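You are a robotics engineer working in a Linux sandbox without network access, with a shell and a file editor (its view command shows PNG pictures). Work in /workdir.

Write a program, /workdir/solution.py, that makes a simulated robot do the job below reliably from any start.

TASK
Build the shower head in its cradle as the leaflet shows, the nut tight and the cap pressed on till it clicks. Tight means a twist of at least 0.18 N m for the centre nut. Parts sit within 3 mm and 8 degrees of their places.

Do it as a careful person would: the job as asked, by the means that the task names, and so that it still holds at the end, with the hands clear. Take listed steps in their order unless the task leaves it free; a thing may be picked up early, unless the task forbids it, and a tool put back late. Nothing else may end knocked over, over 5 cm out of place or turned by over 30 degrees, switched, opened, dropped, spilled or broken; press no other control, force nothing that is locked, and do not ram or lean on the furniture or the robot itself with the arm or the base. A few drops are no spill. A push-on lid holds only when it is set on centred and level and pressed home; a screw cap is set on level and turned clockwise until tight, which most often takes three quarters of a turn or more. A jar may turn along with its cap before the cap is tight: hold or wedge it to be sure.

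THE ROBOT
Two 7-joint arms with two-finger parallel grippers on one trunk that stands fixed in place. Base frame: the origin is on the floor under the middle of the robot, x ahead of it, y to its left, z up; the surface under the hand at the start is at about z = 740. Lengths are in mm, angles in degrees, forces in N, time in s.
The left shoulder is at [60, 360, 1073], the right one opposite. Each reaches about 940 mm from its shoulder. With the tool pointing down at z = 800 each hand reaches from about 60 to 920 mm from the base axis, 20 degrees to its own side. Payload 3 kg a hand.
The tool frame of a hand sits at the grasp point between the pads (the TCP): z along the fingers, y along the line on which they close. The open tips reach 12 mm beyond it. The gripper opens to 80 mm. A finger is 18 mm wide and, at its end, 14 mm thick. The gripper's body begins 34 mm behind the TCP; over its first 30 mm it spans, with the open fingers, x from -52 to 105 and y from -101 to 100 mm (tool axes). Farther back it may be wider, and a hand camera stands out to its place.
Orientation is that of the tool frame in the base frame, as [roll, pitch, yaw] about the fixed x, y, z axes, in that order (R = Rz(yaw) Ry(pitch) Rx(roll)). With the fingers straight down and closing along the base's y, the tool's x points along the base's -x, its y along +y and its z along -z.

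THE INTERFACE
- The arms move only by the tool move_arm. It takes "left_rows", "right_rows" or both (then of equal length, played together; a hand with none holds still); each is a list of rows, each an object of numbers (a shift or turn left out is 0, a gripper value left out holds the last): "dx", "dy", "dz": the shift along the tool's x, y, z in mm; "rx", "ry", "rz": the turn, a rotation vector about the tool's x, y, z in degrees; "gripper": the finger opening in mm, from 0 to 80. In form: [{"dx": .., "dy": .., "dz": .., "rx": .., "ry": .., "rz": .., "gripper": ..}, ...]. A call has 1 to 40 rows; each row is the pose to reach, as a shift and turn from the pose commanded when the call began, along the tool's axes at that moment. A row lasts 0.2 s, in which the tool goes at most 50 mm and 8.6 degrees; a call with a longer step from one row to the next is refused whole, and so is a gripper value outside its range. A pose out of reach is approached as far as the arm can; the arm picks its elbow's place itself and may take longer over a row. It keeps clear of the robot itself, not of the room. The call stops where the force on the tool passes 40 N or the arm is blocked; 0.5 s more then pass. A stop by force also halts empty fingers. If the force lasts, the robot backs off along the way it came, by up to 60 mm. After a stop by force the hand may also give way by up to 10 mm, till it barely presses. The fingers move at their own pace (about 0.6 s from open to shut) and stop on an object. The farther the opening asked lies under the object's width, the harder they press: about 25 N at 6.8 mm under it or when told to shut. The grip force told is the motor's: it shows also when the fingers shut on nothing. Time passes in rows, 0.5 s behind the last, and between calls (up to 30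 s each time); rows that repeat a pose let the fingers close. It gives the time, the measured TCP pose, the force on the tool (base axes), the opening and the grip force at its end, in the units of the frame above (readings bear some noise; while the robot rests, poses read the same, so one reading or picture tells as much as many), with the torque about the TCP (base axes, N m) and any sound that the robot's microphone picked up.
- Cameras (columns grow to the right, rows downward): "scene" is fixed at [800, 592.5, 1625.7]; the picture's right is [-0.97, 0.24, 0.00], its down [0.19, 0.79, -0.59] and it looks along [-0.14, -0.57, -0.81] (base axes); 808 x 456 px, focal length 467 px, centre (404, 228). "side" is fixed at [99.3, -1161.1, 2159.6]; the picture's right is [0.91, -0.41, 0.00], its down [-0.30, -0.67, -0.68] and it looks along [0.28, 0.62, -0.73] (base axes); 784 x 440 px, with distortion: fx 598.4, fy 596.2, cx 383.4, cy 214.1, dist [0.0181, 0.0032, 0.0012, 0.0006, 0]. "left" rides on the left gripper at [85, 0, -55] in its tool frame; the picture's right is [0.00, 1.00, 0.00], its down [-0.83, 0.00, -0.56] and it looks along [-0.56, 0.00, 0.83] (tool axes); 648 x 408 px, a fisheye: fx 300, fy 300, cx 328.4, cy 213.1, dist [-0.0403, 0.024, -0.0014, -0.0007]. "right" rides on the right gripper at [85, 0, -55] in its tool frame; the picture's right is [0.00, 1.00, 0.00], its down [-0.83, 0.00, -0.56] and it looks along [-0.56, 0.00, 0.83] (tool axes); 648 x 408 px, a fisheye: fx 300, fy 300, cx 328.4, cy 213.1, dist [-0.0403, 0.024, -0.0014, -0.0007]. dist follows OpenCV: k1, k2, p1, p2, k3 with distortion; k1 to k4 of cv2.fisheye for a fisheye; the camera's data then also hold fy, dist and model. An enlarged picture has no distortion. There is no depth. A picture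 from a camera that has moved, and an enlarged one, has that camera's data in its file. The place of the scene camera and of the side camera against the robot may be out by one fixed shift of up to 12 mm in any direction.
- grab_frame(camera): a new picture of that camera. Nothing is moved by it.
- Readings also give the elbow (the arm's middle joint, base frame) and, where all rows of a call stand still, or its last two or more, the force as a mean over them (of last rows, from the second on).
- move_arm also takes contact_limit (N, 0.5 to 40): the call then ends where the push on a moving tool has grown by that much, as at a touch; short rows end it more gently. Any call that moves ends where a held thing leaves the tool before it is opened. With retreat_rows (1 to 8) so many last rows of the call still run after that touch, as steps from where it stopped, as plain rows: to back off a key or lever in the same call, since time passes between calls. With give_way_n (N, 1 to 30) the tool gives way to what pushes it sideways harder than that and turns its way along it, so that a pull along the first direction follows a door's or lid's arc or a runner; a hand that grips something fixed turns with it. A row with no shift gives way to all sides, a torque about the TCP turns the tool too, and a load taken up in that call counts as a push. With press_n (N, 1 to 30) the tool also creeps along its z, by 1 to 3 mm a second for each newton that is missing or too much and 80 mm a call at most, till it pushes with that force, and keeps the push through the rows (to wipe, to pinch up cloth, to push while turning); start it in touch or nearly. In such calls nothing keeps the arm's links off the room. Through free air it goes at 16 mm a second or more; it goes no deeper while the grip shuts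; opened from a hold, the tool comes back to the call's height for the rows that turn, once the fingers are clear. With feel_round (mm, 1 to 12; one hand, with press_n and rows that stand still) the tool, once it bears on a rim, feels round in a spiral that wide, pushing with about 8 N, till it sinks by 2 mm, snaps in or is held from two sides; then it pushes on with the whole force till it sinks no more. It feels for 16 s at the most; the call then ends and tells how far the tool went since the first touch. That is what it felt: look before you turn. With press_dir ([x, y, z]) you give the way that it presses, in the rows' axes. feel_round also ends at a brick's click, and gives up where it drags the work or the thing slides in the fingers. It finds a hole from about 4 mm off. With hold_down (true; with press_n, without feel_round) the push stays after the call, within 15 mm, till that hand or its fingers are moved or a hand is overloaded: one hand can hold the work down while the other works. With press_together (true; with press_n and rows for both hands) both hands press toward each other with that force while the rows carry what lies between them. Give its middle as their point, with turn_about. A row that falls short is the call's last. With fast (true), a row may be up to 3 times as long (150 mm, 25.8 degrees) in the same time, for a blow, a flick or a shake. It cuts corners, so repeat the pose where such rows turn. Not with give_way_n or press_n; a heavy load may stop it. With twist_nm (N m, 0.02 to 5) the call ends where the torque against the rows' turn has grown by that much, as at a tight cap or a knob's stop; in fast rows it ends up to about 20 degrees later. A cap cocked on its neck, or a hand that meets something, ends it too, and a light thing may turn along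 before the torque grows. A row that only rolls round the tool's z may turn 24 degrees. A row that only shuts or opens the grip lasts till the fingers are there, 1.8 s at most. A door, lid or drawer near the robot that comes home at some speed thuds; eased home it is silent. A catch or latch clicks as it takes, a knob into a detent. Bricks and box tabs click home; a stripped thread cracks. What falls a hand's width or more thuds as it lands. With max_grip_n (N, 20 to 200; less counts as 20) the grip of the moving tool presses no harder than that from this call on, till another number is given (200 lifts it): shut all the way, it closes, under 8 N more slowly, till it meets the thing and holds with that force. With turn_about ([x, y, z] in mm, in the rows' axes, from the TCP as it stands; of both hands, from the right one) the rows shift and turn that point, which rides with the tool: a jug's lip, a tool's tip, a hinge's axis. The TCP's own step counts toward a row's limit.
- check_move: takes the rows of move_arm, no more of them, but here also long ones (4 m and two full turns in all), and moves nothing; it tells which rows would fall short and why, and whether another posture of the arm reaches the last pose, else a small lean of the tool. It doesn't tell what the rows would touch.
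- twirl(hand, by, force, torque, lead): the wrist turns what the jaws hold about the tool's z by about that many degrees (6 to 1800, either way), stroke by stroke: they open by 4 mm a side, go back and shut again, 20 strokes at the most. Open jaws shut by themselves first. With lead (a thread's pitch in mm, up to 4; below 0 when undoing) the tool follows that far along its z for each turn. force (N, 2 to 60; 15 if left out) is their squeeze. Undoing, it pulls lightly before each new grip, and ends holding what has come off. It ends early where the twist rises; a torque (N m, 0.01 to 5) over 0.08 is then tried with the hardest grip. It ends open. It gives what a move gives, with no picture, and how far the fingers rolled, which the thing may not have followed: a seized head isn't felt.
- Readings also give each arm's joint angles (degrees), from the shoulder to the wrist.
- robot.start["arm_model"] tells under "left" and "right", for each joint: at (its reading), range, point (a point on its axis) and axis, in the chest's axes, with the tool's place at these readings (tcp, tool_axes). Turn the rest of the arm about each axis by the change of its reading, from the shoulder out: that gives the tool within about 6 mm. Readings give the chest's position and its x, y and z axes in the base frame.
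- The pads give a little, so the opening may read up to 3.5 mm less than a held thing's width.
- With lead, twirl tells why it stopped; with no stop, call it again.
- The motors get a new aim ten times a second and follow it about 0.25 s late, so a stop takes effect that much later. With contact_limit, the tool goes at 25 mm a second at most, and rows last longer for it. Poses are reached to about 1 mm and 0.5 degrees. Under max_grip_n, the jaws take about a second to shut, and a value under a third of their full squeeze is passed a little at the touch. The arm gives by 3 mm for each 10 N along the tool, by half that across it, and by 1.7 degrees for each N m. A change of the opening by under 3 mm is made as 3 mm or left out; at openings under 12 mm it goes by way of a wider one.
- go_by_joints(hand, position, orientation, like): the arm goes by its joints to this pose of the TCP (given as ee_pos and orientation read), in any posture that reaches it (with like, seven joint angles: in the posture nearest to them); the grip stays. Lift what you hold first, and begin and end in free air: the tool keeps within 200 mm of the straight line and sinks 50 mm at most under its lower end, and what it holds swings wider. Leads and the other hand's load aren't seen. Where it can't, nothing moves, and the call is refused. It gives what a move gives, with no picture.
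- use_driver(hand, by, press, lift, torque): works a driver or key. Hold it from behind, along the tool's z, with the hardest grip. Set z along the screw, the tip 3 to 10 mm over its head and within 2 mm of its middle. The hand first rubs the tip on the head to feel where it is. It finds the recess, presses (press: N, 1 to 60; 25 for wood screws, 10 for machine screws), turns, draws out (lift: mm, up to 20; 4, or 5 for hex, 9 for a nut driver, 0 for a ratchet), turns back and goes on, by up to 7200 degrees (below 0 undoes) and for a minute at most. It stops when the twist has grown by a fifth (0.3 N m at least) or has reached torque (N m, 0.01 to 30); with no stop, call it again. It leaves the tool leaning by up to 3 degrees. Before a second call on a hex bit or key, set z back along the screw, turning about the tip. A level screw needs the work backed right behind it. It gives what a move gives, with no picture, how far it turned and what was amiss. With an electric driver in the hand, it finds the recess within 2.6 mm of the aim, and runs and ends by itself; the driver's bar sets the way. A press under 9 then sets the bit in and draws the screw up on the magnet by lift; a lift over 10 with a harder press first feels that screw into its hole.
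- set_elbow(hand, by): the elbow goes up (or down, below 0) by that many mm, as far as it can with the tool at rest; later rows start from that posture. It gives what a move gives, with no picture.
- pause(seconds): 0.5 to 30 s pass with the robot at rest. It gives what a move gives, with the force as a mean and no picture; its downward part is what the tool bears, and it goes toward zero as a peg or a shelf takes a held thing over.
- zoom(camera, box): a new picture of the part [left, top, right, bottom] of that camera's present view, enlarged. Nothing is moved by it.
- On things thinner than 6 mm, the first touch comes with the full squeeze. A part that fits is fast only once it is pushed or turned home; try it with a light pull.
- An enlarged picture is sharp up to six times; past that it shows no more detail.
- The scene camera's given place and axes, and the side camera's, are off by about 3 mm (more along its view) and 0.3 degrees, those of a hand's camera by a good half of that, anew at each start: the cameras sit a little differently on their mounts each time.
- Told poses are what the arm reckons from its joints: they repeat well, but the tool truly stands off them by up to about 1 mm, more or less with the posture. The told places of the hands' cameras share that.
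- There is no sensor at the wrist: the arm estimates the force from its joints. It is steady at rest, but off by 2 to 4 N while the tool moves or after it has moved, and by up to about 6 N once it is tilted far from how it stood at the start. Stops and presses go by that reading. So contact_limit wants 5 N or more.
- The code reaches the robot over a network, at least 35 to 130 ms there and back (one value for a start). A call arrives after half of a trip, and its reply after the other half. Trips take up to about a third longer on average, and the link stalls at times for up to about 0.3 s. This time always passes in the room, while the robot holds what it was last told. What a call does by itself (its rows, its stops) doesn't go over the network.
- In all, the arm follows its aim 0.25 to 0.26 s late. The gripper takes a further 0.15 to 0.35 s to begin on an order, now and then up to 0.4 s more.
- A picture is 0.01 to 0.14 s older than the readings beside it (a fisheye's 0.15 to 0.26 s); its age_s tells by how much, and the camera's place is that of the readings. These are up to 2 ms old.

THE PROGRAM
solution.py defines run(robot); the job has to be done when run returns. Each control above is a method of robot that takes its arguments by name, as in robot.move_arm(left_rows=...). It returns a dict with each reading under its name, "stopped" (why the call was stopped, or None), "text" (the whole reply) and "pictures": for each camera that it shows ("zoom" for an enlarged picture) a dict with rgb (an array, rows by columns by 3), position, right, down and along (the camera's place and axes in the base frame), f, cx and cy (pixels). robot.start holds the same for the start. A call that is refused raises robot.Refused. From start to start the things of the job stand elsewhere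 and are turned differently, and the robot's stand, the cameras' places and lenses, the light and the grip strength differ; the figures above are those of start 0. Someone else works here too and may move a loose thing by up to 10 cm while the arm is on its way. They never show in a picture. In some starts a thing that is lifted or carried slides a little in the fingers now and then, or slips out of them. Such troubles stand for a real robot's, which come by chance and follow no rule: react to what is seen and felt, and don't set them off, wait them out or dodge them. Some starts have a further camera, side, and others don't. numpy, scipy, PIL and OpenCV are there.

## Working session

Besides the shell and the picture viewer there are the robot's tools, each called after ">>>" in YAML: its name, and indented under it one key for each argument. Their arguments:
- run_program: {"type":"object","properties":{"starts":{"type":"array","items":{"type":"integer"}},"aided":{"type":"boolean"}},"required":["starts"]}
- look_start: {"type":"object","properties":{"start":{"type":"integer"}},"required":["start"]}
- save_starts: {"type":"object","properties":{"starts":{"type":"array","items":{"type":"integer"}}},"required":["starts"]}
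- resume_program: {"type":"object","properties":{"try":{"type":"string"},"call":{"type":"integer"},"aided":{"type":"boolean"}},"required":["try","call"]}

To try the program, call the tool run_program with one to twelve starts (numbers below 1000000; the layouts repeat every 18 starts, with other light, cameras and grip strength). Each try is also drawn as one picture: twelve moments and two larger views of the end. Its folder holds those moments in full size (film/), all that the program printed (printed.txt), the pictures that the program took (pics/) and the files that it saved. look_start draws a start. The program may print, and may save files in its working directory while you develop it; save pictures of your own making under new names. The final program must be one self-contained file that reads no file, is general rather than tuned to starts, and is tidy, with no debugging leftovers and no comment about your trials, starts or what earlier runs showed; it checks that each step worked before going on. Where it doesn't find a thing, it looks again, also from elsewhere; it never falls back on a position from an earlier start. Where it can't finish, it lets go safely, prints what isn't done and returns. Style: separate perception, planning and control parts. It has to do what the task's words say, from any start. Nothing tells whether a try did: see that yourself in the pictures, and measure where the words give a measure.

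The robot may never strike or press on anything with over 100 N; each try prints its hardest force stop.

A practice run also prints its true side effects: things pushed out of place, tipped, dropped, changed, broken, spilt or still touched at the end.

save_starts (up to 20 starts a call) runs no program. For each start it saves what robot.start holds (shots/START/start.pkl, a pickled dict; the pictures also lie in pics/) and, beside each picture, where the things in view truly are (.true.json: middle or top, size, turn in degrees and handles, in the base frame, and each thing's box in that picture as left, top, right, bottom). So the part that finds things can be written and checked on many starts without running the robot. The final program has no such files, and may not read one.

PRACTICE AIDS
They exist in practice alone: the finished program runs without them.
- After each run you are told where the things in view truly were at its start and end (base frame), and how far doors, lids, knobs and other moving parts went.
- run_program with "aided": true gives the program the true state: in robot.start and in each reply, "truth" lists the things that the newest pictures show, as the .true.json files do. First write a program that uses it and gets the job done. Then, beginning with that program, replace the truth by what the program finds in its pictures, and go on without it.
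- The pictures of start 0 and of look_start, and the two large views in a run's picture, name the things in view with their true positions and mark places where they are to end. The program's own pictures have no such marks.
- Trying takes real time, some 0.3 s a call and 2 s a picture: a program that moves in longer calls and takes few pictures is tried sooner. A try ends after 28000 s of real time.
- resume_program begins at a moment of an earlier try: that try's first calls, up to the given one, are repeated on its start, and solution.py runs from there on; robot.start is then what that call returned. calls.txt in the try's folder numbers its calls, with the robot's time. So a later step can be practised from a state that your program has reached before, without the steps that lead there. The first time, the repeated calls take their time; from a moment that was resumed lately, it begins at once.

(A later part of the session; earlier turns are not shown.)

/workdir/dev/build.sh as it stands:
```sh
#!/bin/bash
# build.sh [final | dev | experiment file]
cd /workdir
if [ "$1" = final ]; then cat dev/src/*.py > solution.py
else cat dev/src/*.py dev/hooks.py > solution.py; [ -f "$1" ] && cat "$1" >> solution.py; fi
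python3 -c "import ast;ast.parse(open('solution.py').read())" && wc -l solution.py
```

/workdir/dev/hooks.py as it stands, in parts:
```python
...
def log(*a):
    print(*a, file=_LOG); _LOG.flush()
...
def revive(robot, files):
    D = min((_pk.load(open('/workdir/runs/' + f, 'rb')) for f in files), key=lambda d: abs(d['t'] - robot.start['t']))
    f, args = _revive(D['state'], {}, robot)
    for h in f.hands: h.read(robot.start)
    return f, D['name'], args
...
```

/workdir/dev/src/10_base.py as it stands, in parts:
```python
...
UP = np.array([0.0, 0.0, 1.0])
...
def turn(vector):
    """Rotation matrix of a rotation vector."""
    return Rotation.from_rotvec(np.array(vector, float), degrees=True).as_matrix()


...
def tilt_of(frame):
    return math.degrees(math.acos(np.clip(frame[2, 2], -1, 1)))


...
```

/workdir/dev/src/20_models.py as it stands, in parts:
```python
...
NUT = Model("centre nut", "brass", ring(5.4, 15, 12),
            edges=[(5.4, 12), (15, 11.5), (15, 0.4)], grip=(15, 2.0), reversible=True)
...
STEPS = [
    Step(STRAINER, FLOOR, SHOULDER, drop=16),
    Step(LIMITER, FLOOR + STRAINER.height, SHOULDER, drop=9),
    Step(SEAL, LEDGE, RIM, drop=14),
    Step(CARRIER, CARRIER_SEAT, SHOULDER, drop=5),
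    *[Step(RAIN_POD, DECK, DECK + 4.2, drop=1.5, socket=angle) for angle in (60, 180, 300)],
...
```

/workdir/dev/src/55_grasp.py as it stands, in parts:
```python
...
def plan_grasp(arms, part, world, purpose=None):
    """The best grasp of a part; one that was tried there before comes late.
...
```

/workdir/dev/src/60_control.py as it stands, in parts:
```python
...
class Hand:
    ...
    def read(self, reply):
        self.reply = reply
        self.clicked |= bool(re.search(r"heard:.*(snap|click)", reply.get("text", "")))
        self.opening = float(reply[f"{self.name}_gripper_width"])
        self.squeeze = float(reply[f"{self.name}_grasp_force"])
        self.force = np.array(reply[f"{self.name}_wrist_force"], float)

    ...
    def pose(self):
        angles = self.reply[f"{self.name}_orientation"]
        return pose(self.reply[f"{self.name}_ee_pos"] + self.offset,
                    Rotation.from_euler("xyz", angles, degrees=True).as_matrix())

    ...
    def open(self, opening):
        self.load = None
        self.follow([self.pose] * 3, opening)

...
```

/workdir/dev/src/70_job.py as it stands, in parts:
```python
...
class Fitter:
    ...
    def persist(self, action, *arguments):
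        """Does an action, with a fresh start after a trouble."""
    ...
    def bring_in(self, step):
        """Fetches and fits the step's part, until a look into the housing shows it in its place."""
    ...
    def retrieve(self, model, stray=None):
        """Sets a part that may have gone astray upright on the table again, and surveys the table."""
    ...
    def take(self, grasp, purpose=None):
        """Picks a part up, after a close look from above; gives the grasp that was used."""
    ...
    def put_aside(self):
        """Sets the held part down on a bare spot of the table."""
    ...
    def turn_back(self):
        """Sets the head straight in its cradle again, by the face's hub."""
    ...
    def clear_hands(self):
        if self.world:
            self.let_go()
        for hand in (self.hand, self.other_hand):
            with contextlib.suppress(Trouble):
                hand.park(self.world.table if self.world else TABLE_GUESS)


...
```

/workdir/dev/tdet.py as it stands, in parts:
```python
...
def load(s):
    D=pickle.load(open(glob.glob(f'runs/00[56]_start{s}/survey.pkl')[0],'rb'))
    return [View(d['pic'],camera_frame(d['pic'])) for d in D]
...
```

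```bash
cd /workdir; grep -hE "TRUE.*tilt (1[0-9][0-9]|[6-9][0-9])" runs/0[2-4]*/log.txt | awk '{$1="";$2=""; print}' | sed -E 's/\[.*\] yaw [^ ]+//' | sort | uniq -c | sort -rn | head -40; grep -lE "TRUE.*(nut|limiter|strainer|turbine|seal).*tilt 1[6-8][0-9]" runs/0[2-4]*/log.txt; cat dev/src/20_models.py | sed -n 95,219p; cat dev/src/45_stray.py
```

```text
      9   rain pod  tilt 106
      7   trim cap  tilt 180
      5   mist pod  tilt 90
      4   rain pod  tilt 180
      4   rain pod  tilt 105
      4   mist pod  tilt 180
      3   rain pod  tilt 90
      3   rain pod  tilt 103
      3   rain pod  tilt 101
      3   mist pod  tilt 106
      3   mist pod  tilt 105
      3   mist pod  tilt 104
      2   trim cap  tilt 148
      2   trim cap  tilt 105
      2   rain pod  tilt 68
      2   rain pod  tilt 179
      2   rain pod  tilt 102
      2   mist pod  tilt 108
      2   mist pod  tilt 101
      2   flow limiter  tilt 180
      1   white strainer  tilt 180
      1   trim cap  tilt 150
      1   trim cap  tilt 102
      1   rain pod  tilt 67
      1   pulse turbine  tilt 88
      1   mist pod  tilt 142
      1   mist pod  tilt 107
      1   mist pod  tilt 103
      1   centre nut  tilt 180
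runs/028_start202/log.txt
runs/028_start209/log.txt


def pod(name, tint):
    return Model(name, tint, [(0, 0), (14, 0), (14, 10), (11.8, 10), (11.8, 18), (10, 20), (0, 20)],
                 edges=[(13.9, 0.4), (13.9, 10), (11.7, 18), (9.9, 20)],
                 walls=[(13.9, 0, 10), (11.7, 11, 18)], grip=(11.8, 11.5), grip_low=11.0)


HOUSING = Model(
    "housing", "pale",
    [(0, 0), (82, 0), (82, 5), (66, 5), (66, 45), (78, 45), (78, RIM), (74.4, RIM), (74.4, LEDGE),
     (65.9, LEDGE), (65.9, FLOOR), (6, FLOOR), (6, SHOULDER), (4.8, SHOULDER), (4.8, 103.5),
     (4, POST_TOP), (0, POST_TOP)],
    edges=[(77.95, RIM - 0.35), (74.4, RIM), (65.9, LEDGE), (4, POST_TOP)],
    walls=[(6, FLOOR + 4, SHOULDER - 1)])
STRAINER = Model("strainer", "pale", ring(6.5, 17, 9),
                 edges=[(6.5, 9), (17, 8.55), (17, 0.3), (6.5, 0)], grip=(17, 2.5), reversible=True)
LIMITER = Model("flow limiter", "green", ring(6.5, 12.5, 8.5),
                edges=[(6.5, 8.5), (12.5, 8.1), (12.5, 0.3), (6.5, 0)],
                walls=[(12.5, 0, 8)], grip=(12.5, 2.0), reversible=True)
SEAL = Model("seal", "dark", ring(66.4, 73.1, 5.6),
             edges=[(66.4, 5.6), (73.1, 5.1), (66.4, 0.2), (73.1, 0.4)], grip=(69.75, 1.6), by_wall=True)
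CARRIER = Model(
    "pod carrier", "pale",
    [(6.7, 0), (73.5, 0), (73.5, CARRIER_PLATE), (12, CARRIER_PLATE), (12, 14), (11, 15), (6.7, 15)],
    edges=[(73.5, 3.1), (73.5, 0.3), (6.7, 15), (12, 13.9)],
    sixfold=[(4.9, 3.7), (14.6, 7.9), (16.5, 7.4)], sockets=(16.5, 8.0), grip=(12, 9.0), grip_low=5.0)
RAIN_POD, MIST_POD = pod("rain pod", "blue"), pod("mist pod", "orange")
TURBINE = Model("turbine", "red", [(12.5, 0), (24, 0), (24, 1.2), (16.5, 1.2), (16.5, 9.3), (12.5, 9.3)],
                edges=[(12.5, 9.3), (16.5, 8.9), (24, 0.4), (12.5, 0)], grip=(24, 2.5),
                hull=ring(12.5, 24, 9.3))
FACE = Model(
    "spray face", "pale",
    [(74.5, 0), (78, 0), (78, 10), (19, 10), (19, 18.5), (18, 19.7), (6.7, 19.7), (6.7, 7), (74.5, 7)],
    edges=[(78, 8.8), (77.3, 10), (6.7, 19.7), (19, 18.5), (18, 19.7)],
    sixfold=[(12.6, 10)], grip=(19, 11.5), grip_low=11.2)
NUT = Model("centre nut", "brass", ring(5.4, 15, 12),
            edges=[(5.4, 12), (15, 11.5), (15, 0.4)], grip=(15, 2.0), reversible=True)
CAP = Model("trim cap", "dark", [(15.3, 0), (19, 0), (19, 14), (16.9, 16), (0, 16), (0, 13), (15.3, 13)],
            edges=[(19, 14), (16.9, 16), (18.7, 0.3), (15.5, 0)], walls=[(18.7, 0, 10)], grip=(19, 4.0))


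@dataclass(eq=False)
class Step:
    """One step of the leaflet."""
    model: Model
    seat: float             # height of the part's place
    guide: float            # height from which it has to be centred
    drop: float = 0.0       # how far over its place the fingers may let it go
    proud: float = 0.0      # how far over its place it rests until it is screwed or pressed on
    socket: float = None    # bearing of its socket on the carrier

    @property
    def poise(self):
        """The height from which the part is lowered."""
        return max(POST_TOP + 7, self.guide + 13)


CARRIER_SEAT = LEDGE + SEAL.height
DECK = CARRIER_SEAT + CARRIER_PLATE
STEPS = [
    Step(STRAINER, FLOOR, SHOULDER, drop=16),
    Step(LIMITER, FLOOR + STRAINER.height, SHOULDER, drop=9),
    Step(SEAL, LEDGE, RIM, drop=14),
    Step(CARRIER, CARRIER_SEAT, SHOULDER, drop=5),
    *[Step(RAIN_POD, DECK, DECK + 4.2, drop=1.5, socket=angle) for angle in (60, 180, 300)],
    *[Step(MIST_POD, DECK, DECK + 4.2, drop=1.5, socket=angle) for angle in (0, 120, 240)],
    Step(TURBINE, DECK, CARRIER_SEAT + CARRIER.height, drop=10),
    Step(FACE, RIM, SHOULDER - 7, drop=6),
    Step(NUT, SHOULDER, POST_TOP, proud=9.2),
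    Step(CAP, SHOULDER, SHOULDER + NUT.height, proud=2),
]
THREAD_PITCH = 1.5


@dataclass(eq=False)
class Thing:
    model: Model
    pose: np.ndarray

    @property
    def middle(self):
        return apply(self.pose, UP * self.model.height / 2)

    @property
    def tipped(self):
        """Whether it lies on its side or on its head."""
        return tilt_of(self.pose) > 45 and not self.model.large

    def is_astray(self, table):
        """Whether it lies otherwise than on the table or its rest, the right way up."""
        return tilt_of(self.pose) > 20 or self.pose[2, 3] > table + 28

    def surface(self):
        return apply(self.pose, self.model.surface)

    def encloses(self, points):
        return self.model.encloses(apply(inverse(self.pose), points))

    def top(self, places):
        """Height of the upper surface over horizontal places."""
        offsets = places - self.middle[:2]
        if self.tipped:
            return np.where(np.linalg.norm(offsets, axis=-1) < self.model.radius, self.surface()[:, 2].max(), -np.inf)
        slope = offsets @ self.pose[:2, 2] / self.pose[2, 2]
        heights = self.model.top(np.linalg.norm(offsets, axis=-1))
        if self.model.sockets:
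            radius, height = self.model.sockets
            for angle in range(0, 360, 60):
                centre = apply(self.pose, POD_CIRCLE * direction(angle))[:2]
                heights[np.linalg.norm(places - centre, axis=-1) < radius] = height
        return self.pose[2, 3] - slope + heights


@dataclass
class Gripper:
    """Fingers and palm at a tool pose, as far as they hide things from the camera."""
    pose: np.ndarray
    opening: float

    def encloses(self, points):
        x, y, z = np.moveaxis(apply(inverse(self.pose), points), -1, 0)
        out = np.abs(y) - self.opening / 2
        finger = (np.abs(x) < 11) & (z < 13) & (out > -1.2) & (out < np.clip(10 - z, 15.5, 29))
        return finger | ((np.abs(x) < 33) & (z < -33))


class Hunt:
    """Finds a dropped part in several pictures, whichever way up it has come to rest.

    `rest` tells, for sets of points, how far they have to rise to lie on what is under them.
    """
    TILTS = [(0, 55), (60, 125), (150, 180)]

    def __init__(self, views, model, table_tint, known, rest):
        self.views, self.model, self.known, self.rest = views, model, known, rest
        self.random = np.random.default_rng(0)
        self.surface = model.surface - UP * model.height / 2
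        self.filling = self.surface[::len(self.surface) // 40 + 1] * (1 if model.by_wall else 0.85)
        points, tangents = model.outline(UP)
        chosen = slice(None, None, len(points) // 90 + 1)
        self.edges, self.tangents = points[chosen] - UP * model.height / 2, tangents[chosen]
        self.tints = [self._unexplained_tint(view, table_tint) for view in views]

    def _unexplained_tint(self, view, table_tint):
        features = colour_features(view.rgb)
        shares = tint_shares(features - table_colour(features.reshape(-1, 3), table_tint))
        share = shares[..., list(TINTS).index(self.model.tint)].astype(np.float32)
        for thing in self.known:
            if thing.model.tint == self.model.tint and not thing.model.by_wall:
                pixels = view.project(thing.surface())
                cv2.fillConvexPoly(share, cv2.convexHull(np.int32(np.clip(pixels, -2000, 2000))), 0.5)
        return share

    def _resting(self, places, rotations):
        """Poses of the part's middle."""
        frames = np.tile(np.eye(4), (len(places), 1, 1))
        frames[:, :3, :3], frames[:, :2, 3] = rotations, places
        frames[:, 2, 3] = np.concatenate([self.rest(apply_each(batch, self.surface))
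                                          for batch in batches(frames, self.surface)])
        return frames

    def _scores(self, frames, doubt):
        scores = 0
        for view in self.views:
            pixels, ahead = (view.project(apply_each(frames, self.edges + step * self.tangents)) for step in (0, 0.1))
            normals = unit(ahead - pixels + 1e-9)[..., ::-1] * [1, -1]
            blur = np.clip(0.5 * doubt * view.scale(frames[0, :3, 3]), 1, 6)
            strength = view.edge_strength(pixels, normals, round(blur))
            scores += np.mean(strength / (strength + 0.02), axis=1)
        return scores / len(self.views) + 0.5 * self._tint_match(frames)

    def _tint_match(self, frames):
        return np.mean([sample(tint, view.project(apply_each(frames, self.filling)))
                        for view, tint in zip(self.views, self.tints)], axis=(0, 2))

    def _search(self, centre, reach, tilts):
        """The best of many poses, bred through ever smaller changes."""
        random, count = self.random, 2000 + int(reach ** 2)
        angles = Rotation.from_euler("ZYZ", random.uniform([0, tilts[0], 0], [360, tilts[1], 60], (count, 3)), True)
        places = centre[:2] + reach * np.sqrt(random.random((count, 1))) * unit(random.normal(size=(count, 2)))
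        frames = self._resting(places, angles.as_matrix())
        for doubt in np.array([4, 3, 2.2, 1.6, 1.1, 0.8, 0.6]) * (1.5 if self.model.large else 1):
            scores = np.concatenate([self._scores(batch, doubt) for batch in batches(frames, self.edges)])
            best = frames[np.argsort(-scores)[:60]]
            frames = np.repeat(best, 20, axis=0)
            changes = random.normal(0, 0.6 * doubt, (len(frames), 5))
            changes[::20] = 0
            frames = self._resting(frames[:, :2, 3] + changes[:, 3:],
                                   turn(np.degrees(changes[:, :3] / self.model.radius)) @ frames[:, :3, :3])
        return frames[0] @ pose(-UP * self.model.height / 2)

    def _refined(self, guess):
        """The part near a guess, and the share of its outline that the pictures bear out."""
        model, part = self.model, Thing(self.model, guess)
        doubt = np.array([1, 1, 1.5, 80 / model.radius, 80 / model.radius, 2 * bool(model.sixfold)])
        for view in self.views:
            part.pose = EdgeFit(view, part, doubt, self.known).solve().pose
        doubt *= [0.4, 0.4, 0.1, 0.2, 0.2, 0.2]
        return part, np.mean([EdgeFit(view, part, doubt, self.known).solve().support for view in self.views])

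    def find(self, centre, reach):
        """The part, if it shows within reach of the centre."""
        model = self.model
        attitudes = self.TILTS[:1 if model.large else 2 if model.reversible else 3]
        part, support = max((self._refined(self._search(centre, reach, tilts)) for tilts in attitudes),
                            key=lambda result: result[1])
        if model.reversible and tilt_of(part.pose) > 90:
            part.pose = part.pose @ pose(UP * model.height, turn((180, 0, 0)))
        return part if support > 0.58 and self._tint_match(pose(part.middle, part.pose[:3, :3]))[0] > 0.35 else None
```

```bash
cd /workdir; grep -nE "TRUE.*(nut|limiter|strainer).*tilt 1[6-8][0-9]" runs/0[2-4]*/log.txt; grep -rn "reversible" dev/src | cut -c1-170; python3 - <<'EOF'
import json,glob
f=glob.glob('shots/0/pics/*scene.true.json')[0]
print(open(f).read()[:2500])
EOF
```

```text
runs/028_start202/log.txt:122:   TRUE #81 flow limiter [627.0, -107.0, 793.0] yaw 158.0 tilt 180
runs/028_start202/log.txt:139:   TRUE #92 white strainer [607.0, -116.0, 793.0] yaw 162.0 tilt 180
runs/028_start202/log.txt:140:   TRUE #92 flow limiter [635.0, -111.0, 793.0] yaw 176.0 tilt 180
runs/028_start209/log.txt:139:   TRUE #92 centre nut [642.0, 20.0, 795.0] yaw 4.0 tilt 180
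dev/src/20_models.py:26:    reversible: bool = False                    # the same either way up
dev/src/20_models.py:111:                 edges=[(6.5, 9), (17, 8.55), (17, 0.3), (6.5, 0)], grip=(17, 2.5), reversible=True)
dev/src/20_models.py:114:                walls=[(12.5, 0, 8)], grip=(12.5, 2.0), reversible=True)
dev/src/20_models.py:132:            edges=[(5.4, 12), (15, 11.5), (15, 0.4)], grip=(15, 2.0), reversible=True)
dev/src/45_stray.py:80:        attitudes = self.TILTS[:1 if model.large else 2 if model.reversible else 3]
dev/src/45_stray.py:83:        if model.reversible and tilt_of(part.pose) > 90:
{"time_s": 0.0, "things": [{"name": "white strainer", "centre": [442.0, -160.0, 744.0], "size": [34.0, 34.0, 9.0], "yaw": -35.0, "tilt": 0, "foot_top_z": [740.0, 749.0], "box": [465, 162, 479, 175]}, {"name": "flow limiter", "centre": [535.0, -279.0, 744.0], "size": [25.0, 25.0, 9.0], "yaw": 124.0, "tilt": 0, "foot_top_z": [740.0, 749.0], "box": [420, 138, 429, 147]}, {"name": "rubber seal", "centre": [585.0, 195.0, 753.0], "size": [146.0, 146.0, 6.0], "yaw": -90.0, "tilt": 0, "foot_top_z": [750.0, 756.0], "box": [425, 270, 497, 336]}, {"name": "pod carrier", "centre": [769.0, 183.0, 757.0], "size": [147.0, 147.0, 15.0], "yaw": 177.0, "tilt": 0, "foot_top_z": [750.0, 765.0], "box": [335, 283, 408, 351]}, {"name": "rain pod", "centre": [633.0, -140.0, 750.0], "size": [28.0, 28.0, 20.0], "yaw": -41.0, "tilt": 0, "foot_top_z": [740.0, 760.0], "box": [395, 180, 406, 190]}, {"name": "mist pod", "centre": [695.0, -151.0, 750.0], "size": [28.0, 28.0, 20.0], "yaw": 25.0, "tilt": 0, "foot_top_z": [740.0, 760.0], "box": [369, 182, 381, 194]}, {"name": "rain pod", "centre": [529.0, -50.0, 750.0], "size": [28.0, 28.0, 20.0], "yaw": -95.0, "tilt": 0, "foot_top_z": [740.0, 760.0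], "box": [446, 200, 458, 213]}, {"name": "mist pod", "centre": [799.0, -56.0, 750.0], "size": [28.0, 28.0, 20.0], "yaw": -168.0, "tilt": 0, "foot_top_z": [740.0, 760.0], "box": [333, 220, 345, 233]}, {"name": "rain pod", "centre": [534.0, -179.0, 750.0], "size": [28.0, 28.0, 20.0], "yaw": -86.0, "tilt": 0, "foot_top_z": [740.0, 760.0], "box": [429, 162, 440, 174]}, {"name": "mist pod", "centre": [854.0, -237.0, 750.0], "size": [28.0, 28.0, 20.0], "yaw": -92.0, "tilt": 0, "foot_top_z": [740.0, 760.0], "box": [300, 168, 312, 180]}, {"name": "pulse turbine", "centre": [500.0, -365.0, 745.0], "size": [48.0, 48.0, 10.0], "yaw": -149.0, "tilt": 0, "foot_top_z": [740.0, 749.0], "box": [420, 112, 437, 126]}, {"name": "spray face", "centre": [710.0, -369.0, 750.0], "size": [156.0, 156.0, 20.0], "yaw": 166.0, "tilt": 0, "foot_top_z": [740.0, 760.0], "box": [325, 110, 382, 152]}, {"name": "centre nut", "centre": [481.0, 69.0, 746.0], "size": [30.0, 30.0, 12.0], "yaw": -39.0, "tilt": 0, "foot_top_z": [740.0, 752.0], "box": [481, 237, 495, 251]}, {"name": "trim cap", "centre": [734.0, 359.0, 748.0], "size": [38.0, 38.0, 16.0], "yaw": -24.0, "tilt": 0, "foot_top_z": [740.0, 756.0], "box": [399, 388, 420, 411]}, {"name": "shower housing", "centre": [650.0, 0.0, 796.0], "size": [156.0, 156.0, 101.0], "yaw": -90
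```

```bash
cd /workdir; grep -E "TRUE.*nut|^>> (retrieve|bring_in|put_aside|take)|TROUBLE" runs/028_start209/log.txt | cut -c1-160 | head -40; ls runs/028_start209/states; tail -2 runs/028_start209/calls.txt; for r in 023_start15 029_start210; do echo $r; grep -E "TRUE.*nut" runs/$r/log.txt | awk '{print $NF}' | uniq | tr '\n' ' '; done; ls dev
```

```text
   TRUE #1 centre nut [596.0, 335.0, 746.0] yaw -5.0 tilt 0
>> take grasp(strainer@[408.   -50.   740.12] tilt 0.0 yaw 0.0 R yaw 84 lean -0 open 44 cost 5.5)  [call 62]
>> take grasp(flow limiter@[ 516.   -146.    740.12] tilt 0.0 yaw 0.0 R yaw 72 lean -0 open 35 cost 3.9)  [call 72]
>> take grasp(centre nut@[596.   336.   740.12] tilt 0.0 yaw 0.0 L yaw -48 lean -0 open 40 cost 0.4)  [call 82]
   TRUE #90 centre nut [596.0, 335.0, 761.0] yaw -5.0 tilt 0
   TRUE #91 centre nut [639.0, 64.0, 864.0] yaw -5.0 tilt 0
   TRUE #92 centre nut [642.0, 20.0, 795.0] yaw 4.0 tilt 180
>> take grasp(trim cap@[840.   318.   740.12] tilt 0.0 yaw 0.0 L yaw -48 lean -0 open 48 cost 3.2)  [call 93]
153 251.5 s move_arm
154 256.8 s go_by_joints
023_start15
0 1 0 029_start210
0 1 0 1 0 1 0 1 0 3 0 1 0 1 4 build.sh
cal2.pkl
cal_cam.pkl
cal_tool.pkl
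col.pkl
colstat.py
e1.py
e10.py
e11.py
e12.py
e2.py
e3.py
e4.py
e5.py
e6.py
e7.py
e8.py
e9.py
ehead.py
geo.py
h2.py
hooks.py
hough.py
leaf.py
lg.sh
lib0.py
meas.py
meas2.py
meas3.py
mkworlds.py
mont.py
nut.py
nutstat.py
old
ortho.py
resume.py
search.py
search2.py
sheet2.py
src
stat.py
stuck.pkl
sub.py
t305.py
tdet.py
tfit.py
thunt.py
tmove.py
tnudge.py
tplan.py
trake.py
tstray.py
wl.py
worlds.pkl
wview.py
yawline.pyls: cannot access 'runs/028_start209/states': No such file or directory
```

```bash
cd /workdir; ls runs/048_start627064/states | sort -n | tail -8; grep -n "bring_in centre nut" runs/048_start627064/log.txt; cat > dev/e13.py <<'EOF'
import glob as _g
FILES = [f[len('/workdir/runs/'):] for f in _g.glob('/workdir/runs/048_start627064/states/*_bring_in.pkl')]
def experiment(robot):
    f, name, args = revive(robot, FILES)
    w = f.world
    nut = next(t for t in w.loose if t.model is NUT)
    nut.pose = nut.pose @ pose(UP * NUT.height, turn((180, 0, 0)))
    for _ in range(4):
        nut = next(t for t in w.loose if t.model is NUT)
        log('BELIEVED tilt', tilt_of(nut.pose))
        if not nut.tipped: break
        f.take(plan_grasp(f.arms, nut, w)); f.put_aside()
    f.retrieve(NUT)
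    f.bring_in(STEPS[f.steps_done])
    f.persist(f.run_nut_down); f.persist(f.tighten_nut); f.turn_back()
    f.steps_done += 1
    f.bring_in(STEPS[f.steps_done]); f.persist(f.press_cap)
    f.clear_hands()
EOF
dev/build.sh dev/e13.py; for f in $(ls runs/048_start627064/states/*_bring_in.pkl | sort -t/ -k4 -n | tail -2); do python3 -c "
import pickle;print('$f',pickle.load(open('$f','rb'))['t'])"; done; sed -n 555,580p runs/048_start627064/calls.txt | tr '\n' ';'
```

```text
466_bring_in.pkl
518_retrieve.pkl
569_bring_in.pkl
594_run_nut_down.pkl
652_tighten_nut.pkl
742_turn_back.pkl
744_bring_in.pkl
766_press_cap.pkl
1056:>> bring_in centre nut  [call 569]
2342 solution.py
runs/048_start627064/states/569_bring_in.pkl 1072.5
runs/048_start627064/states/744_bring_in.pkl 1407.4
555 1049.5 s move_arm;556 1051.4 s move_arm;557 1052.3 s move_arm;558 1053.5 s move_arm;559 1060.0 s move_arm;560 1060.2 s grab_frame;561 1061.2 s move_arm;562 1062.8 s move_arm;563 1064.1 s move_arm;564 1065.1 s move_arm;565 1066.9 s move_arm;566 1068.6 s move_arm;567 1070.0 s move_arm;568 1072.5 s move_arm;569 1072.7 s zoom;570 1077.3 s move_arm;571 1082.4 s move_arm;572 1082.5 s zoom;573 1084.0 s move_arm;574 1086.4 s move_arm;575 1087.9 s move_arm;576 1088.7 s move_arm;577 1090.0 s move_arm;578 1096.3 s move_arm;579 1096.5 s zoom;580 1096.7 s grab_frame;
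```

>>> resume_program:
  try: "048_start627064"
  call: 568
  aided: true

```text
start 627064: the program crashed; ended at 2536 s after 935 calls; force stops 0; side effects: none; picture: runs/057_start627064/film.png
truly, at the start (base frame, mm): white strainer middle [585.0, -294.0, 744.0], turned -76.0 degrees; flow limiter middle [858.0, 28.0, 744.0], turned -74.0 degrees; rubber seal middle [635.0, 145.0, 753.0], turned -90.0 degrees; pod carrier middle [828.0, 178.0, 757.0], turned 119.0 degrees; rain pod middle [402.0, -229.0, 750.0], turned 147.0 degrees; mist pod middle [831.0, -55.0, 750.0], turned -61.0 degrees; rain pod middle [689.0, -216.0, 750.0], turned -116.0 degrees; mist pod middle [560.0, 3.0, 750.0], turned 57.0 degrees; rain pod middle [793.0, -173.0, 750.0], turned 79.0 degrees; mist pod middle [564.0, -53.0, 750.0], turned -139.0 degrees; pulse turbine middle [592.0, -481.0, 745.0], turned -73.0 degrees; spray face middle [756.0, -491.0, 750.0], turned -29.0 degrees; centre nut middle [530.0, 298.0, 746.0], turned 19.0 degrees; trim cap middle [701.0, 340.0, 748.0], turned 139.0 degrees; shower housing middle [700.0, -50.0, 796.0], turned -90.0 degrees
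truly, at the end (base frame, mm): white strainer middle [700.0, -51.0, 793.0], turned -60.0 degrees; flow limiter middle [699.0, -51.0, 802.0], turned 1.0 degrees; rubber seal middle [700.0, -51.0, 804.0], turned -7.0 degrees; pod carrier middle [700.0, -52.0, 814.0], turned 90.0 degrees; rain pod middle [723.0, -11.0, 821.0], turned 155.0 degrees; mist pod middle [746.0, -51.0, 821.0], turned 17.0 degrees; rain pod middle [654.0, -51.0, 821.0], turned -109.0 degrees; mist pod middle [677.0, -11.0, 821.0], turned 34.0 degrees; rain pod middle [723.0, -91.0, 821.0], turned 55.0 degrees; mist pod middle [677.0, -92.0, 821.0], turned -111.0 degrees; pulse turbine middle [700.0, -52.0, 816.0], turned 15.0 degrees; spray face middle [699.0, -51.0, 825.0], turned 30.0 degrees; centre nut middle [699.0, -52.0, 841.0], turned 97.0 degrees; trim cap middle [701.0, 340.0, 748.0], turned 139.0 degrees; shower housing middle [700.0, -51.0, 796.0], turned -91.0 degrees; leaflet middle [1055.0, -61.0, 873.0], turned -87.0 degrees
Trying again: the nut doesn't come tight.
Trying again: the nut doesn't come tight.
Traceback (most recent call last):
  File "solution.py", line 2322, in run
    (globals().get('experiment') or _main)(p)
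    ~~~~~~~~~~~~~~~~~~~~~~~~~~~~~~~~~~~~~~^^^
  File "solution.py", line 2339, in experiment
    f.persist(f.run_nut_down); f.persist(f.tighten_nut); f.turn_back()
                               ~~~~~~~~~^^^^^^^^^^^^^^^
  File "solution.py", line 1736, in persist
    return action(*arguments)
  File "solution.py", line 2310, in g
    return f(self, *a)
  File "solution.py", line 2262, in g
    try: r = f(self, *a, **k)
             ~^^^^^^^^^^^^^^^
  File "solution.py", line 2114, in tighten_nut
    raise Trouble("the nut doesn't come tight")
<run_path>.Trouble: the nut doesn't come tight
```

```bash
cd /workdir; cp /tmp/final_044.py solution.py; grep -E "BELIEVED|TRUE.*nut|^>> (retrieve|bring_in|put_aside|take|run_nut|tighten)|TROUBLE|<< nut_gap|<< short" runs/057_start627064/log.txt | cut -c1-150 | head -110
```

```text
BELIEVED tilt 180.0
>> take grasp(centre nut@[530.   298.   752.18] tilt 180.0 yaw 0.0 L yaw -54 lean -20 open 40 cost 83.2)  [call 0]
   TRUE #1 centre nut [530.0, 298.0, 746.0] yaw 19.0 tilt 0
   TRUE #8 centre nut [530.0, 298.0, 761.0] yaw 19.0 tilt 0
>> put_aside   [call 8]
   TRUE #9 centre nut [547.0, 378.0, 786.0] yaw 169.0 tilt 72
   TRUE #11 centre nut [547.0, 377.0, 773.0] yaw 170.0 tilt 72
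   TRUE #12 centre nut [548.0, 377.0, 755.0] yaw 170.0 tilt 73
   TRUE #13 centre nut [548.0, 382.0, 755.0] yaw 174.0 tilt 89
BELIEVED tilt 107.8608954663602
>> take grasp(centre nut@[548.72 383.72 759.86] tilt 107.9 yaw 162.1 L yaw 84 lean -80 open 40 cost 40.9)  [call 14]
   TRUE #19 centre nut [549.0, 381.0, 755.0] yaw 172.0 tilt 88
   TRUE #21 centre nut [549.0, 381.0, 769.0] yaw 172.0 tilt 88
>> put_aside   [call 21]
   TRUE #22 centre nut [547.0, 375.0, 779.0] yaw -172.0 tilt 168
   TRUE #23 centre nut [547.0, 375.0, 779.0] yaw -173.0 tilt 168
   TRUE #24 centre nut [548.0, 378.0, 774.0] yaw -174.0 tilt 147
   TRUE #25 centre nut [547.0, 377.0, 755.0] yaw -174.0 tilt 147
   TRUE #26 centre nut [547.0, 379.0, 746.0] yaw -172.0 tilt 180
BELIEVED tilt 28.378998042260584
>> retrieve centre nut  [call 27]
>> bring_in centre nut  [call 69]
>> take grasp(centre nut@[546.   378.   740.18] tilt 0.0 yaw 0.0 L yaw -42 lean -0 open 40 cost -0.9)   [call 69]
   TRUE #76 centre nut [546.0, 379.0, 761.0] yaw -172.0 tilt 180
   TRUE #77 centre nut [699.0, -50.0, 865.0] yaw -86.0 tilt 180
   TRUE #80 centre nut [700.0, -52.0, 865.0] yaw -84.0 tilt 176
   TRUE #81 centre nut [699.0, -52.0, 858.0] yaw -84.0 tilt 176
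   TRUE #82 centre nut [699.0, -52.0, 854.0] yaw -84.0 tilt 176
   TRUE #83 centre nut [699.0, -52.0, 852.0] yaw -84.0 tilt 176
   TRUE #84 centre nut [700.0, -49.0, 851.0] yaw 122.0 tilt 176
   TRUE #85 centre nut [702.0, -51.0, 852.0] yaw 20.0 tilt 176
   TRUE #86 centre nut [703.0, -53.0, 848.0] yaw 23.0 tilt 145
>> retrieve centre nut  [call 93]
>> take grasp(centre nut@[700.33 -50.5  843.54] tilt 35.4 yaw -94.3 R yaw 133 lean -0 open 40 cost 10.5)  [call 100]
   TRUE #107 centre nut [703.0, -52.0, 863.0] yaw 23.0 tilt 145
>> put_aside   [call 107]
   TRUE #108 centre nut [540.0, -360.0, 776.0] yaw 58.0 tilt 178
   TRUE #110 centre nut [541.0, -360.0, 767.0] yaw 57.0 tilt 178
   TRUE #111 centre nut [542.0, -359.0, 749.0] yaw 57.0 tilt 178
   TRUE #112 centre nut [543.0, -360.0, 746.0] yaw 58.0 tilt 180
>> take grasp(centre nut@[ 542.   -360.    740.18] tilt 0.0 yaw 0.0 R yaw 42 lean -0 open 40 cost -0.6)   [call 153]
   TRUE #160 centre nut [543.0, -360.0, 761.0] yaw 58.0 tilt 180
   TRUE #161 centre nut [699.0, -49.0, 866.0] yaw -147.0 tilt 180
   TRUE #163 centre nut [699.0, -49.0, 865.0] yaw -147.0 tilt 180
   TRUE #164 centre nut [700.0, -50.0, 863.0] yaw -145.0 tilt 179
   TRUE #165 centre nut [700.0, -50.0, 857.0] yaw -145.0 tilt 180
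   TRUE #166 centre nut [700.0, -50.0, 853.0] yaw -145.0 tilt 180
   TRUE #167 centre nut [699.0, -50.0, 853.0] yaw -145.0 tilt 179
   TRUE #168 centre nut [699.0, -50.0, 848.0] yaw -145.0 tilt 179
   TRUE #169 centre nut [700.0, -49.0, 848.0] yaw 62.0 tilt 179
   TRUE #170 centre nut [701.0, -51.0, 847.0] yaw -41.0 tilt 180
   TRUE #171 centre nut [701.0, -51.0, 841.0] yaw -41.0 tilt 179
>> run_nut_down   [call 175]
<< nut_gap 0.9863432662620681
>> tighten_nut   [call 179]
<< nut_gap 0.3437791870345137
   TRUE #186 centre nut [700.0, -51.0, 841.0] yaw -43.0 tilt 179
   TRUE #188 centre nut [701.0, -51.0, 841.0] yaw -51.0 tilt 179
   TRUE #189 centre nut [700.0, -51.0, 841.0] yaw -59.0 tilt 179
   TRUE #190 centre nut [700.0, -51.0, 841.0] yaw -66.0 tilt 179
   TRUE #191 centre nut [700.0, -51.0, 841.0] yaw -74.0 tilt 179
   TRUE #192 centre nut [700.0, -51.0, 841.0] yaw -82.0 tilt 179
   TRUE #193 centre nut [700.0, -51.0, 841.0] yaw -90.0 tilt 179
   TRUE #194 centre nut [700.0, -51.0, 841.0] yaw -91.0 tilt 180
<< short_stroke False
   TRUE #198 centre nut [700.0, -51.0, 841.0] yaw -98.0 tilt 179
   TRUE #199 centre nut [700.0, -51.0, 841.0] yaw -106.0 tilt 179
   TRUE #200 centre nut [700.0, -51.0, 841.0] yaw -115.0 tilt 179
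   TRUE #201 centre nut [700.0, -51.0, 841.0] yaw -122.0 tilt 179
   TRUE #202 centre nut [700.0, -51.0, 841.0] yaw -130.0 tilt 179
   TRUE #203 centre nut [700.0, -51.0, 841.0] yaw -139.0 tilt 179
   TRUE #204 centre nut [700.0, -51.0, 841.0] yaw -139.0 tilt 180
<< short_stroke False
   TRUE #208 centre nut [700.0, -51.0, 842.0] yaw -147.0 tilt 180
   TRUE #209 centre nut [700.0, -50.0, 841.0] yaw -155.0 tilt 179
   TRUE #210 centre nut [700.0, -51.0, 841.0] yaw -163.0 tilt 179
   TRUE #211 centre nut [700.0, -50.0, 842.0] yaw -171.0 tilt 179
   TRUE #212 centre nut [700.0, -51.0, 841.0] yaw -179.0 tilt 179
   TRUE #213 centre nut [700.0, -51.0, 841.0] yaw 173.0 tilt 179
   TRUE #214 centre nut [701.0, -51.0, 841.0] yaw 173.0 tilt 180
<< short_stroke False
   TRUE #216 centre nut [700.0, -51.0, 841.0] yaw 172.0 tilt 180
   TRUE #218 centre nut [700.0, -51.0, 841.0] yaw 164.0 tilt 180
   TRUE #219 centre nut [700.0, -51.0, 841.0] yaw 156.0 tilt 180
   TRUE #220 centre nut [700.0, -51.0, 841.0] yaw 148.0 tilt 180
   TRUE #221 centre nut [700.0, -51.0, 841.0] yaw 140.0 tilt 180
   TRUE #222 centre nut [700.0, -51.0, 841.0] yaw 132.0 tilt 180
   TRUE #223 centre nut [700.0, -51.0, 841.0] yaw 124.0 tilt 180
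<< short_stroke False
   TRUE #225 centre nut [700.0, -51.0, 841.0] yaw 124.0 tilt 179
   TRUE #228 centre nut [700.0, -51.0, 841.0] yaw 116.0 tilt 179
   TRUE #229 centre nut [700.0, -51.0, 841.0] yaw 108.0 tilt 180
   TRUE #230 centre nut [700.0, -51.0, 841.0] yaw 100.0 tilt 179
   TRUE #231 centre nut [699.0, -51.0, 841.0] yaw 92.0 tilt 179
   TRUE #232 centre nut [700.0, -51.0, 841.0] yaw 84.0 tilt 180
   TRUE #233 centre nut [700.0, -51.0, 842.0] yaw 75.0 tilt 180
   TRUE #234 centre nut [700.0, -51.0, 841.0] yaw 75.0 tilt 179
<< short_stroke False
   TRUE #236 centre nut [700.0, -51.0, 841.0] yaw 75.0 tilt 180
   TRUE #238 centre nut [700.0, -51.0, 841.0] yaw 67.0 tilt 180
   TRUE #239 centre nut [699.0, -51.0, 841.0] yaw 60.0 tilt 180
   TRUE #240 centre nut [700.0, -51.0, 841.0] yaw 52.0 tilt 180
   TRUE #241 centre nut [700.0, -51.0, 841.0] yaw 44.0 tilt 180
   TRUE #242 centre nut [700.0, -51.0, 841.0] yaw 36.0 tilt 180
   TRUE #243 centre nut [699.0, -51.0, 841.0] yaw 27.0 tilt 180
   TRUE #244 centre nut [700.0, -51.0, 841.0] yaw 28.0 tilt 180
<< short_stroke False
   TRUE #246 centre nut [700.0, -51.0, 841.0] yaw 27.0 tilt 180
   TRUE #248 centre nut [700.0, -51.0, 841.0] yaw 20.0 tilt 180
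   TRUE #249 centre nut [700.0, -51.0, 841.0] yaw 12.0 tilt 180
```

```bash
cd /workdir; grep -nE "fit[0-9]+ #[0-9]+ centre nut" runs/057_start627064/log.txt | head -24 | cut -c1-130; ls runs/057_start627064/pics | grep zoom.png | sort -n | head -40 | tr '\n' ' '; grep -nE "fit[0-9]+ #[0-9]+ (strainer|flow)|TRUE.*(strainer|limiter)" runs/028_start202/log.txt | cut -c1-130 | head -50; ls runs/028_start202/pics | grep zoom.png | sort -n | tr '\n' ' '
```

```text
20:   fit0 #3 centre nut [530.05 298.99 752.6 ] tilt 180.0 yaw -0.0 sup 0.95 n 91 (moved [0.05 0.99 0.43])
32:   fit1 #10 centre nut [548.62 384.26 790.23] tilt 108.8 yaw 161.6 sup 0.95 n 42 (moved [-0.03  0.06  1.64])
45:   fit2 #16 centre nut [547.89 383.26 759.64] tilt 107.8 yaw 162.1 sup 0.34 n 130 (moved [-0.83 -0.45 -0.22])
46:   fit3 #16 centre nut [547.89 383.33 759.59] tilt 107.8 yaw 162.1 sup 0.33 n 130 (moved [-0.83 -0.39 -0.27])
60:   fit4 #23 centre nut [548.31 379.59 777.76] tilt 27.1 yaw -157.6 sup 0.40 n 101 (moved [ 0.06 -0.99  0.08])
61:   fit5 #23 centre nut [547.93 375.84 771.7 ] tilt 7.8 yaw -155.2 sup 0.98 n 93 (moved [-0.31 -4.74 -5.99])
81:   fit6 #35 centre nut [678.7   25.4  823.98] tilt 42.6 yaw 169.9 sup 0.06 n 131 (moved [ 0.34  0.3  -0.28])
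82:   fit7 #35 centre nut [678.39  24.05 823.9 ] tilt 54.1 yaw 175.2 sup 0.56 n 64 (moved [-0.31 -1.36 -0.07])
83:   fit8 #35 centre nut [679.94  24.44 824.52] tilt 53.4 yaw 174.3 sup 0.61 n 64 (moved [1.55 0.39 0.62])
84:   fit9 #35 centre nut [679.89  24.5  824.54] tilt 53.6 yaw 174.4 sup 0.02 n 131 (moved [-0.05  0.07  0.02])
85:   fit10 #35 centre nut [679.65  24.51 824.48] tilt 52.8 yaw 174.3 sup 0.44 n 62 (moved [-0.3   0.07 -0.04])
86:   fit11 #35 centre nut [680.07  24.45 824.53] tilt 53.4 yaw 174.3 sup 0.58 n 64 (moved [0.12 0.02 0.01])
87:   fit12 #35 centre nut [682.    31.6  837.14] tilt 130.7 yaw 70.0 sup 0.12 n 65 (moved [ 0.75 -0.02  0.49])
88:   fit13 #35 centre nut [681.99  31.04 834.94] tilt 126.1 yaw 69.0 sup 0.47 n 62 (moved [-0.01 -0.56 -2.2 ])
89:   fit14 #35 centre nut [682.08  31.51 836.18] tilt 128.2 yaw 63.4 sup 0.50 n 62 (moved [0.09 0.48 1.24])
90:   fit15 #35 centre nut [682.08  31.54 836.18] tilt 128.1 yaw 63.3 sup 0.12 n 65 (moved [-0.    0.03 -0.  ])
91:   fit16 #35 centre nut [681.84  32.06 836.36] tilt 129.5 yaw 63.9 sup 0.41 n 104 (moved [-0.24  0.54  0.18])
92:   fit17 #35 centre nut [681.82  32.23 836.48] tilt 130.6 yaw 64.3 sup 0.46 n 104 (moved [-0.26  0.71  0.3 ])
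116:   fit18 #69 centre nut [546.79 378.95 740.27] tilt 1.5 yaw -90.9 sup 0.65 n 130 (moved [-0.13 -0.14 -0.01])
117:   fit19 #69 centre nut [546.89 379.17 740.45] tilt 1.0 yaw -90.9 sup 0.69 n 130 (moved [0.1  0.22 0.18])
118:   fit20 #69 centre nut [546.99 379.08 739.87] tilt 0.1 yaw -90.9 sup 0.69 n 130 (moved [ 0.11 -0.09 -0.58])
119:   fit21 #69 centre nut [547.02 379.18 739.89] tilt 0.7 yaw -90.9 sup 0.70 n 130 (moved [0.02 0.1  0.03])
120:   fit22 #69 centre nut [547.16 379.   739.92] tilt 0.4 yaw -90.9 sup 0.72 n 130 (moved [ 0.16 -0.08  0.06])
121:   fit23 #69 centre nut [546.99 379.09 739.86] tilt 0.1 yaw -90.9 sup 0.70 n 130 (moved [-0.01  0.01 -0.01])
622_zoom.png 629_zoom.png 636_zoom.png 643_zoom.png 651_zoom.png 653_zoom.png 655_zoom.png 686_zoom.png 688_zoom.png 690_zoom.png 692_zoom.png 700_zoom.png 711_zoom.png 712_zoom.png 714_zoom.png 715_zoom.png 718_zoom.png 720_zoom.png 722_zoom.png 724_zoom.png 732_zoom.png 739_zoom.png 741_zoom.png 743_zoom.png 773_zoom.png 775_zoom.png 777_zoom.png 779_zoom.png 786_zoom.png 798_zoom.png 799_zoom.png 804_zoom.png 806_zoom.png 1063_zoom.png 1320_zoom.png 3:   TRUE #1 white strainer [482.0, -38.0, 744.0] yaw 130.0 tilt 0
4:   TRUE #1 flow limiter [490.0, -136.0, 744.0] yaw 71.0 tilt 0
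94:   fit32 #64 strainer [481.79 -38.03 740.58] tilt 0.1 yaw 0.0 sup 0.86 n 156 (moved [ 1.79 -0.03  0.1 ])
97:   TRUE #67 white strainer [481.0, -38.0, 744.0] yaw 130.0 tilt 0
100:   TRUE #69 white strainer [481.0, -38.0, 759.0] yaw 129.0 tilt 0
103:   TRUE #70 white strainer [600.0, -73.0, 863.0] yaw 129.0 tilt 0
106:   TRUE #71 white strainer [606.0, -76.0, 799.0] yaw 129.0 tilt 22
111:   fit33 #74 flow limiter [ 489.8  -135.85  740.94] tilt 0.0 yaw -0.0 sup 0.86 n 150 (moved [-0.2   0.15  0.46])
116:   TRUE #79 flow limiter [490.0, -136.0, 760.0] yaw 71.0 tilt 0
119:   TRUE #80 flow limiter [592.0, -125.0, 850.0] yaw 71.0 tilt 1
122:   TRUE #81 flow limiter [627.0, -107.0, 793.0] yaw 158.0 tilt 180
139:   TRUE #92 white strainer [607.0, -116.0, 793.0] yaw 162.0 tilt 180
140:   TRUE #92 flow limiter [635.0, -111.0, 793.0] yaw 176.0 tilt 180
014_zoom.png 016_zoom.png 019_zoom.png 021_zoom.png 026_zoom.png 032_zoom.png 034_zoom.png 037_zoom.png 039_zoom.png 044_zoom.png 081_zoom.png 093_zoom.png 107_zoom.png 118_zoom.png 154_zoom.png 157_zoom.png 161_zoom.png 167_zoom.png 171_zoom.png 174_zoom.png 
```

```bash
cd /workdir; python3 - <<'EOF'
import cv2,numpy as np
def g(p,t):
    x=cv2.rotate(cv2.imread(p),cv2.ROTATE_180); x=(255*(x/255.)**0.7).astype(np.uint8); x=cv2.resize(x,(520,520),interpolation=cv2.INTER_AREA); cv2.putText(x,t,(5,22),0,.7,(0,255,255),2); return x
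d='runs/057_start627064/pics/'
a=np.hstack([g(d+'622_zoom.png','upright'),g(d+'692_zoom.png','flipped'),g(d+'779_zoom.png','flipped')])
import glob,os
e='runs/048_start627064/fits/'
b=np.hstack([g('runs/044_start770973/pics/998_zoom.png' if os.path.exists('runs/044_start770973/pics/998_zoom.png') else 'runs/044_start770973/pics/903_zoom.png','held (upright)'),g(d+'700_zoom.png','held flipped'),g(d+'786_zoom.png','held flipped')])
cv2.imwrite('view/a.png',np.vstack([a,b]))
EOF
```

```text
(no output)
```

View /workdir/view/a.png

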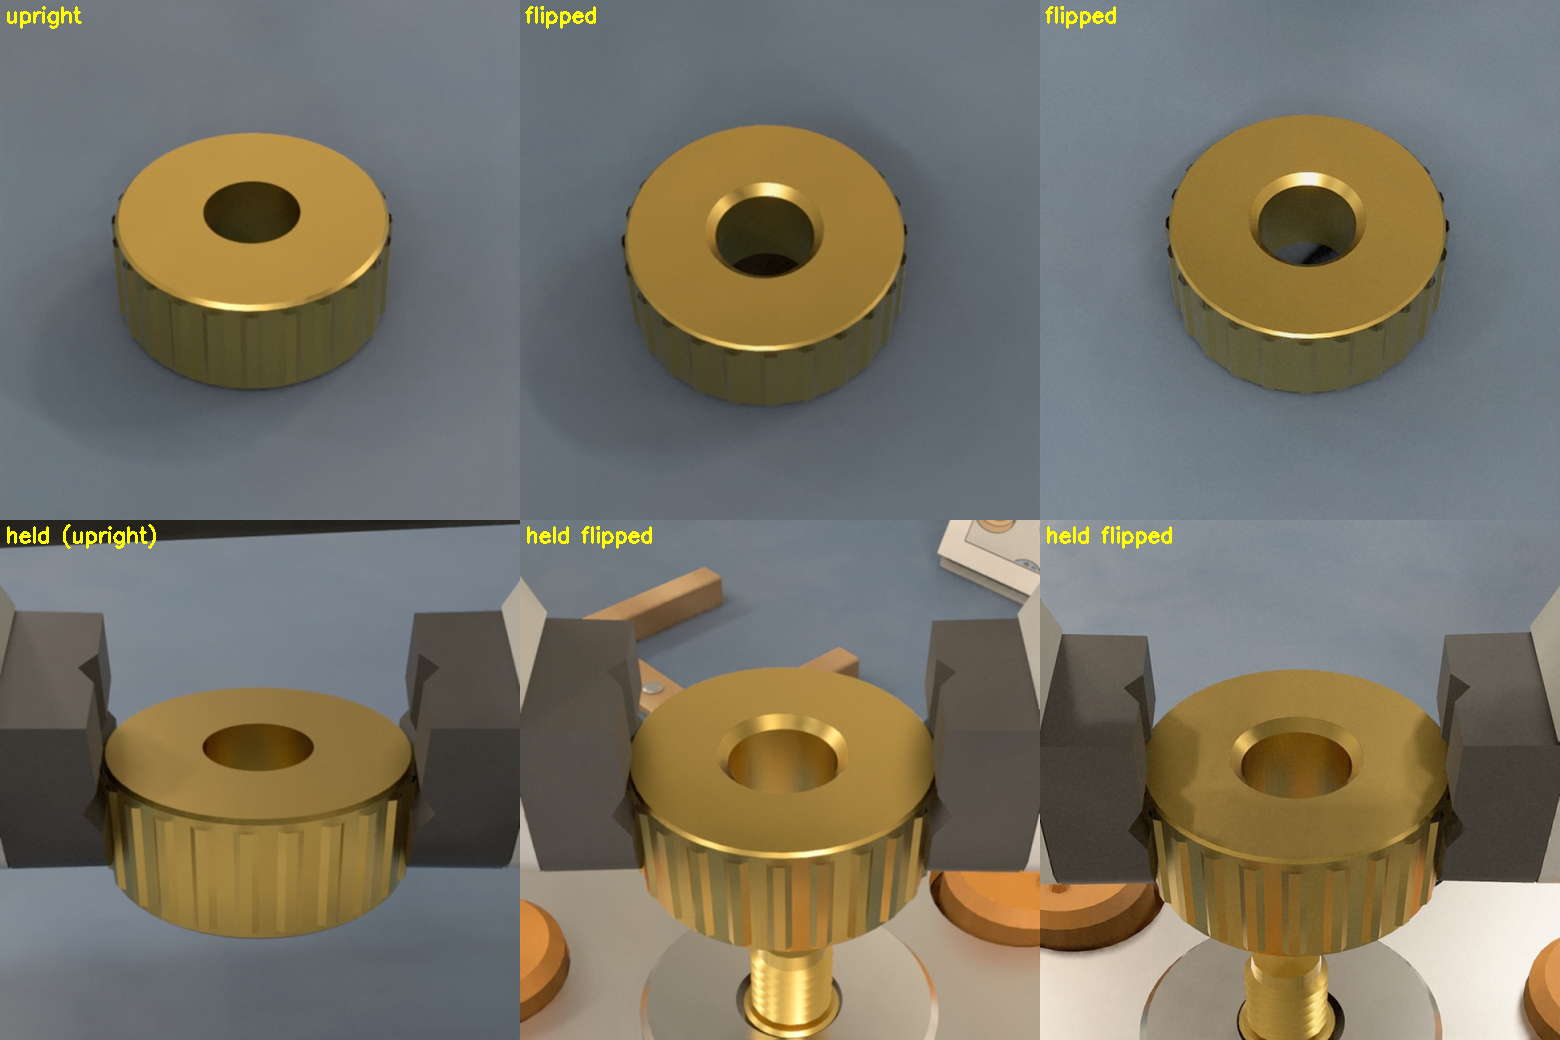

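```bash
cd /workdir; python3 - <<'EOF'
import cv2,numpy as np
def g(p,t):
    x=cv2.rotate(cv2.imread(p),cv2.ROTATE_180); x=(255*(x/255.)**0.7).astype(np.uint8); x=cv2.resize(x,(400,400),interpolation=cv2.INTER_AREA); cv2.putText(x,t,(5,22),0,.7,(0,255,255),2); return x
d='runs/028_start202/pics/'
n=['081','093','107','118','154','157','161','167','171','174']
ims=[g(d+k+'_zoom.png',k) for k in n]+[np.zeros((400,400,3),np.uint8)]*2
cv2.imwrite('view/a.png',np.vstack([np.hstack(ims[i:i+4]) for i in (0,4,8)]))
EOF
```

```text
(no output)
```

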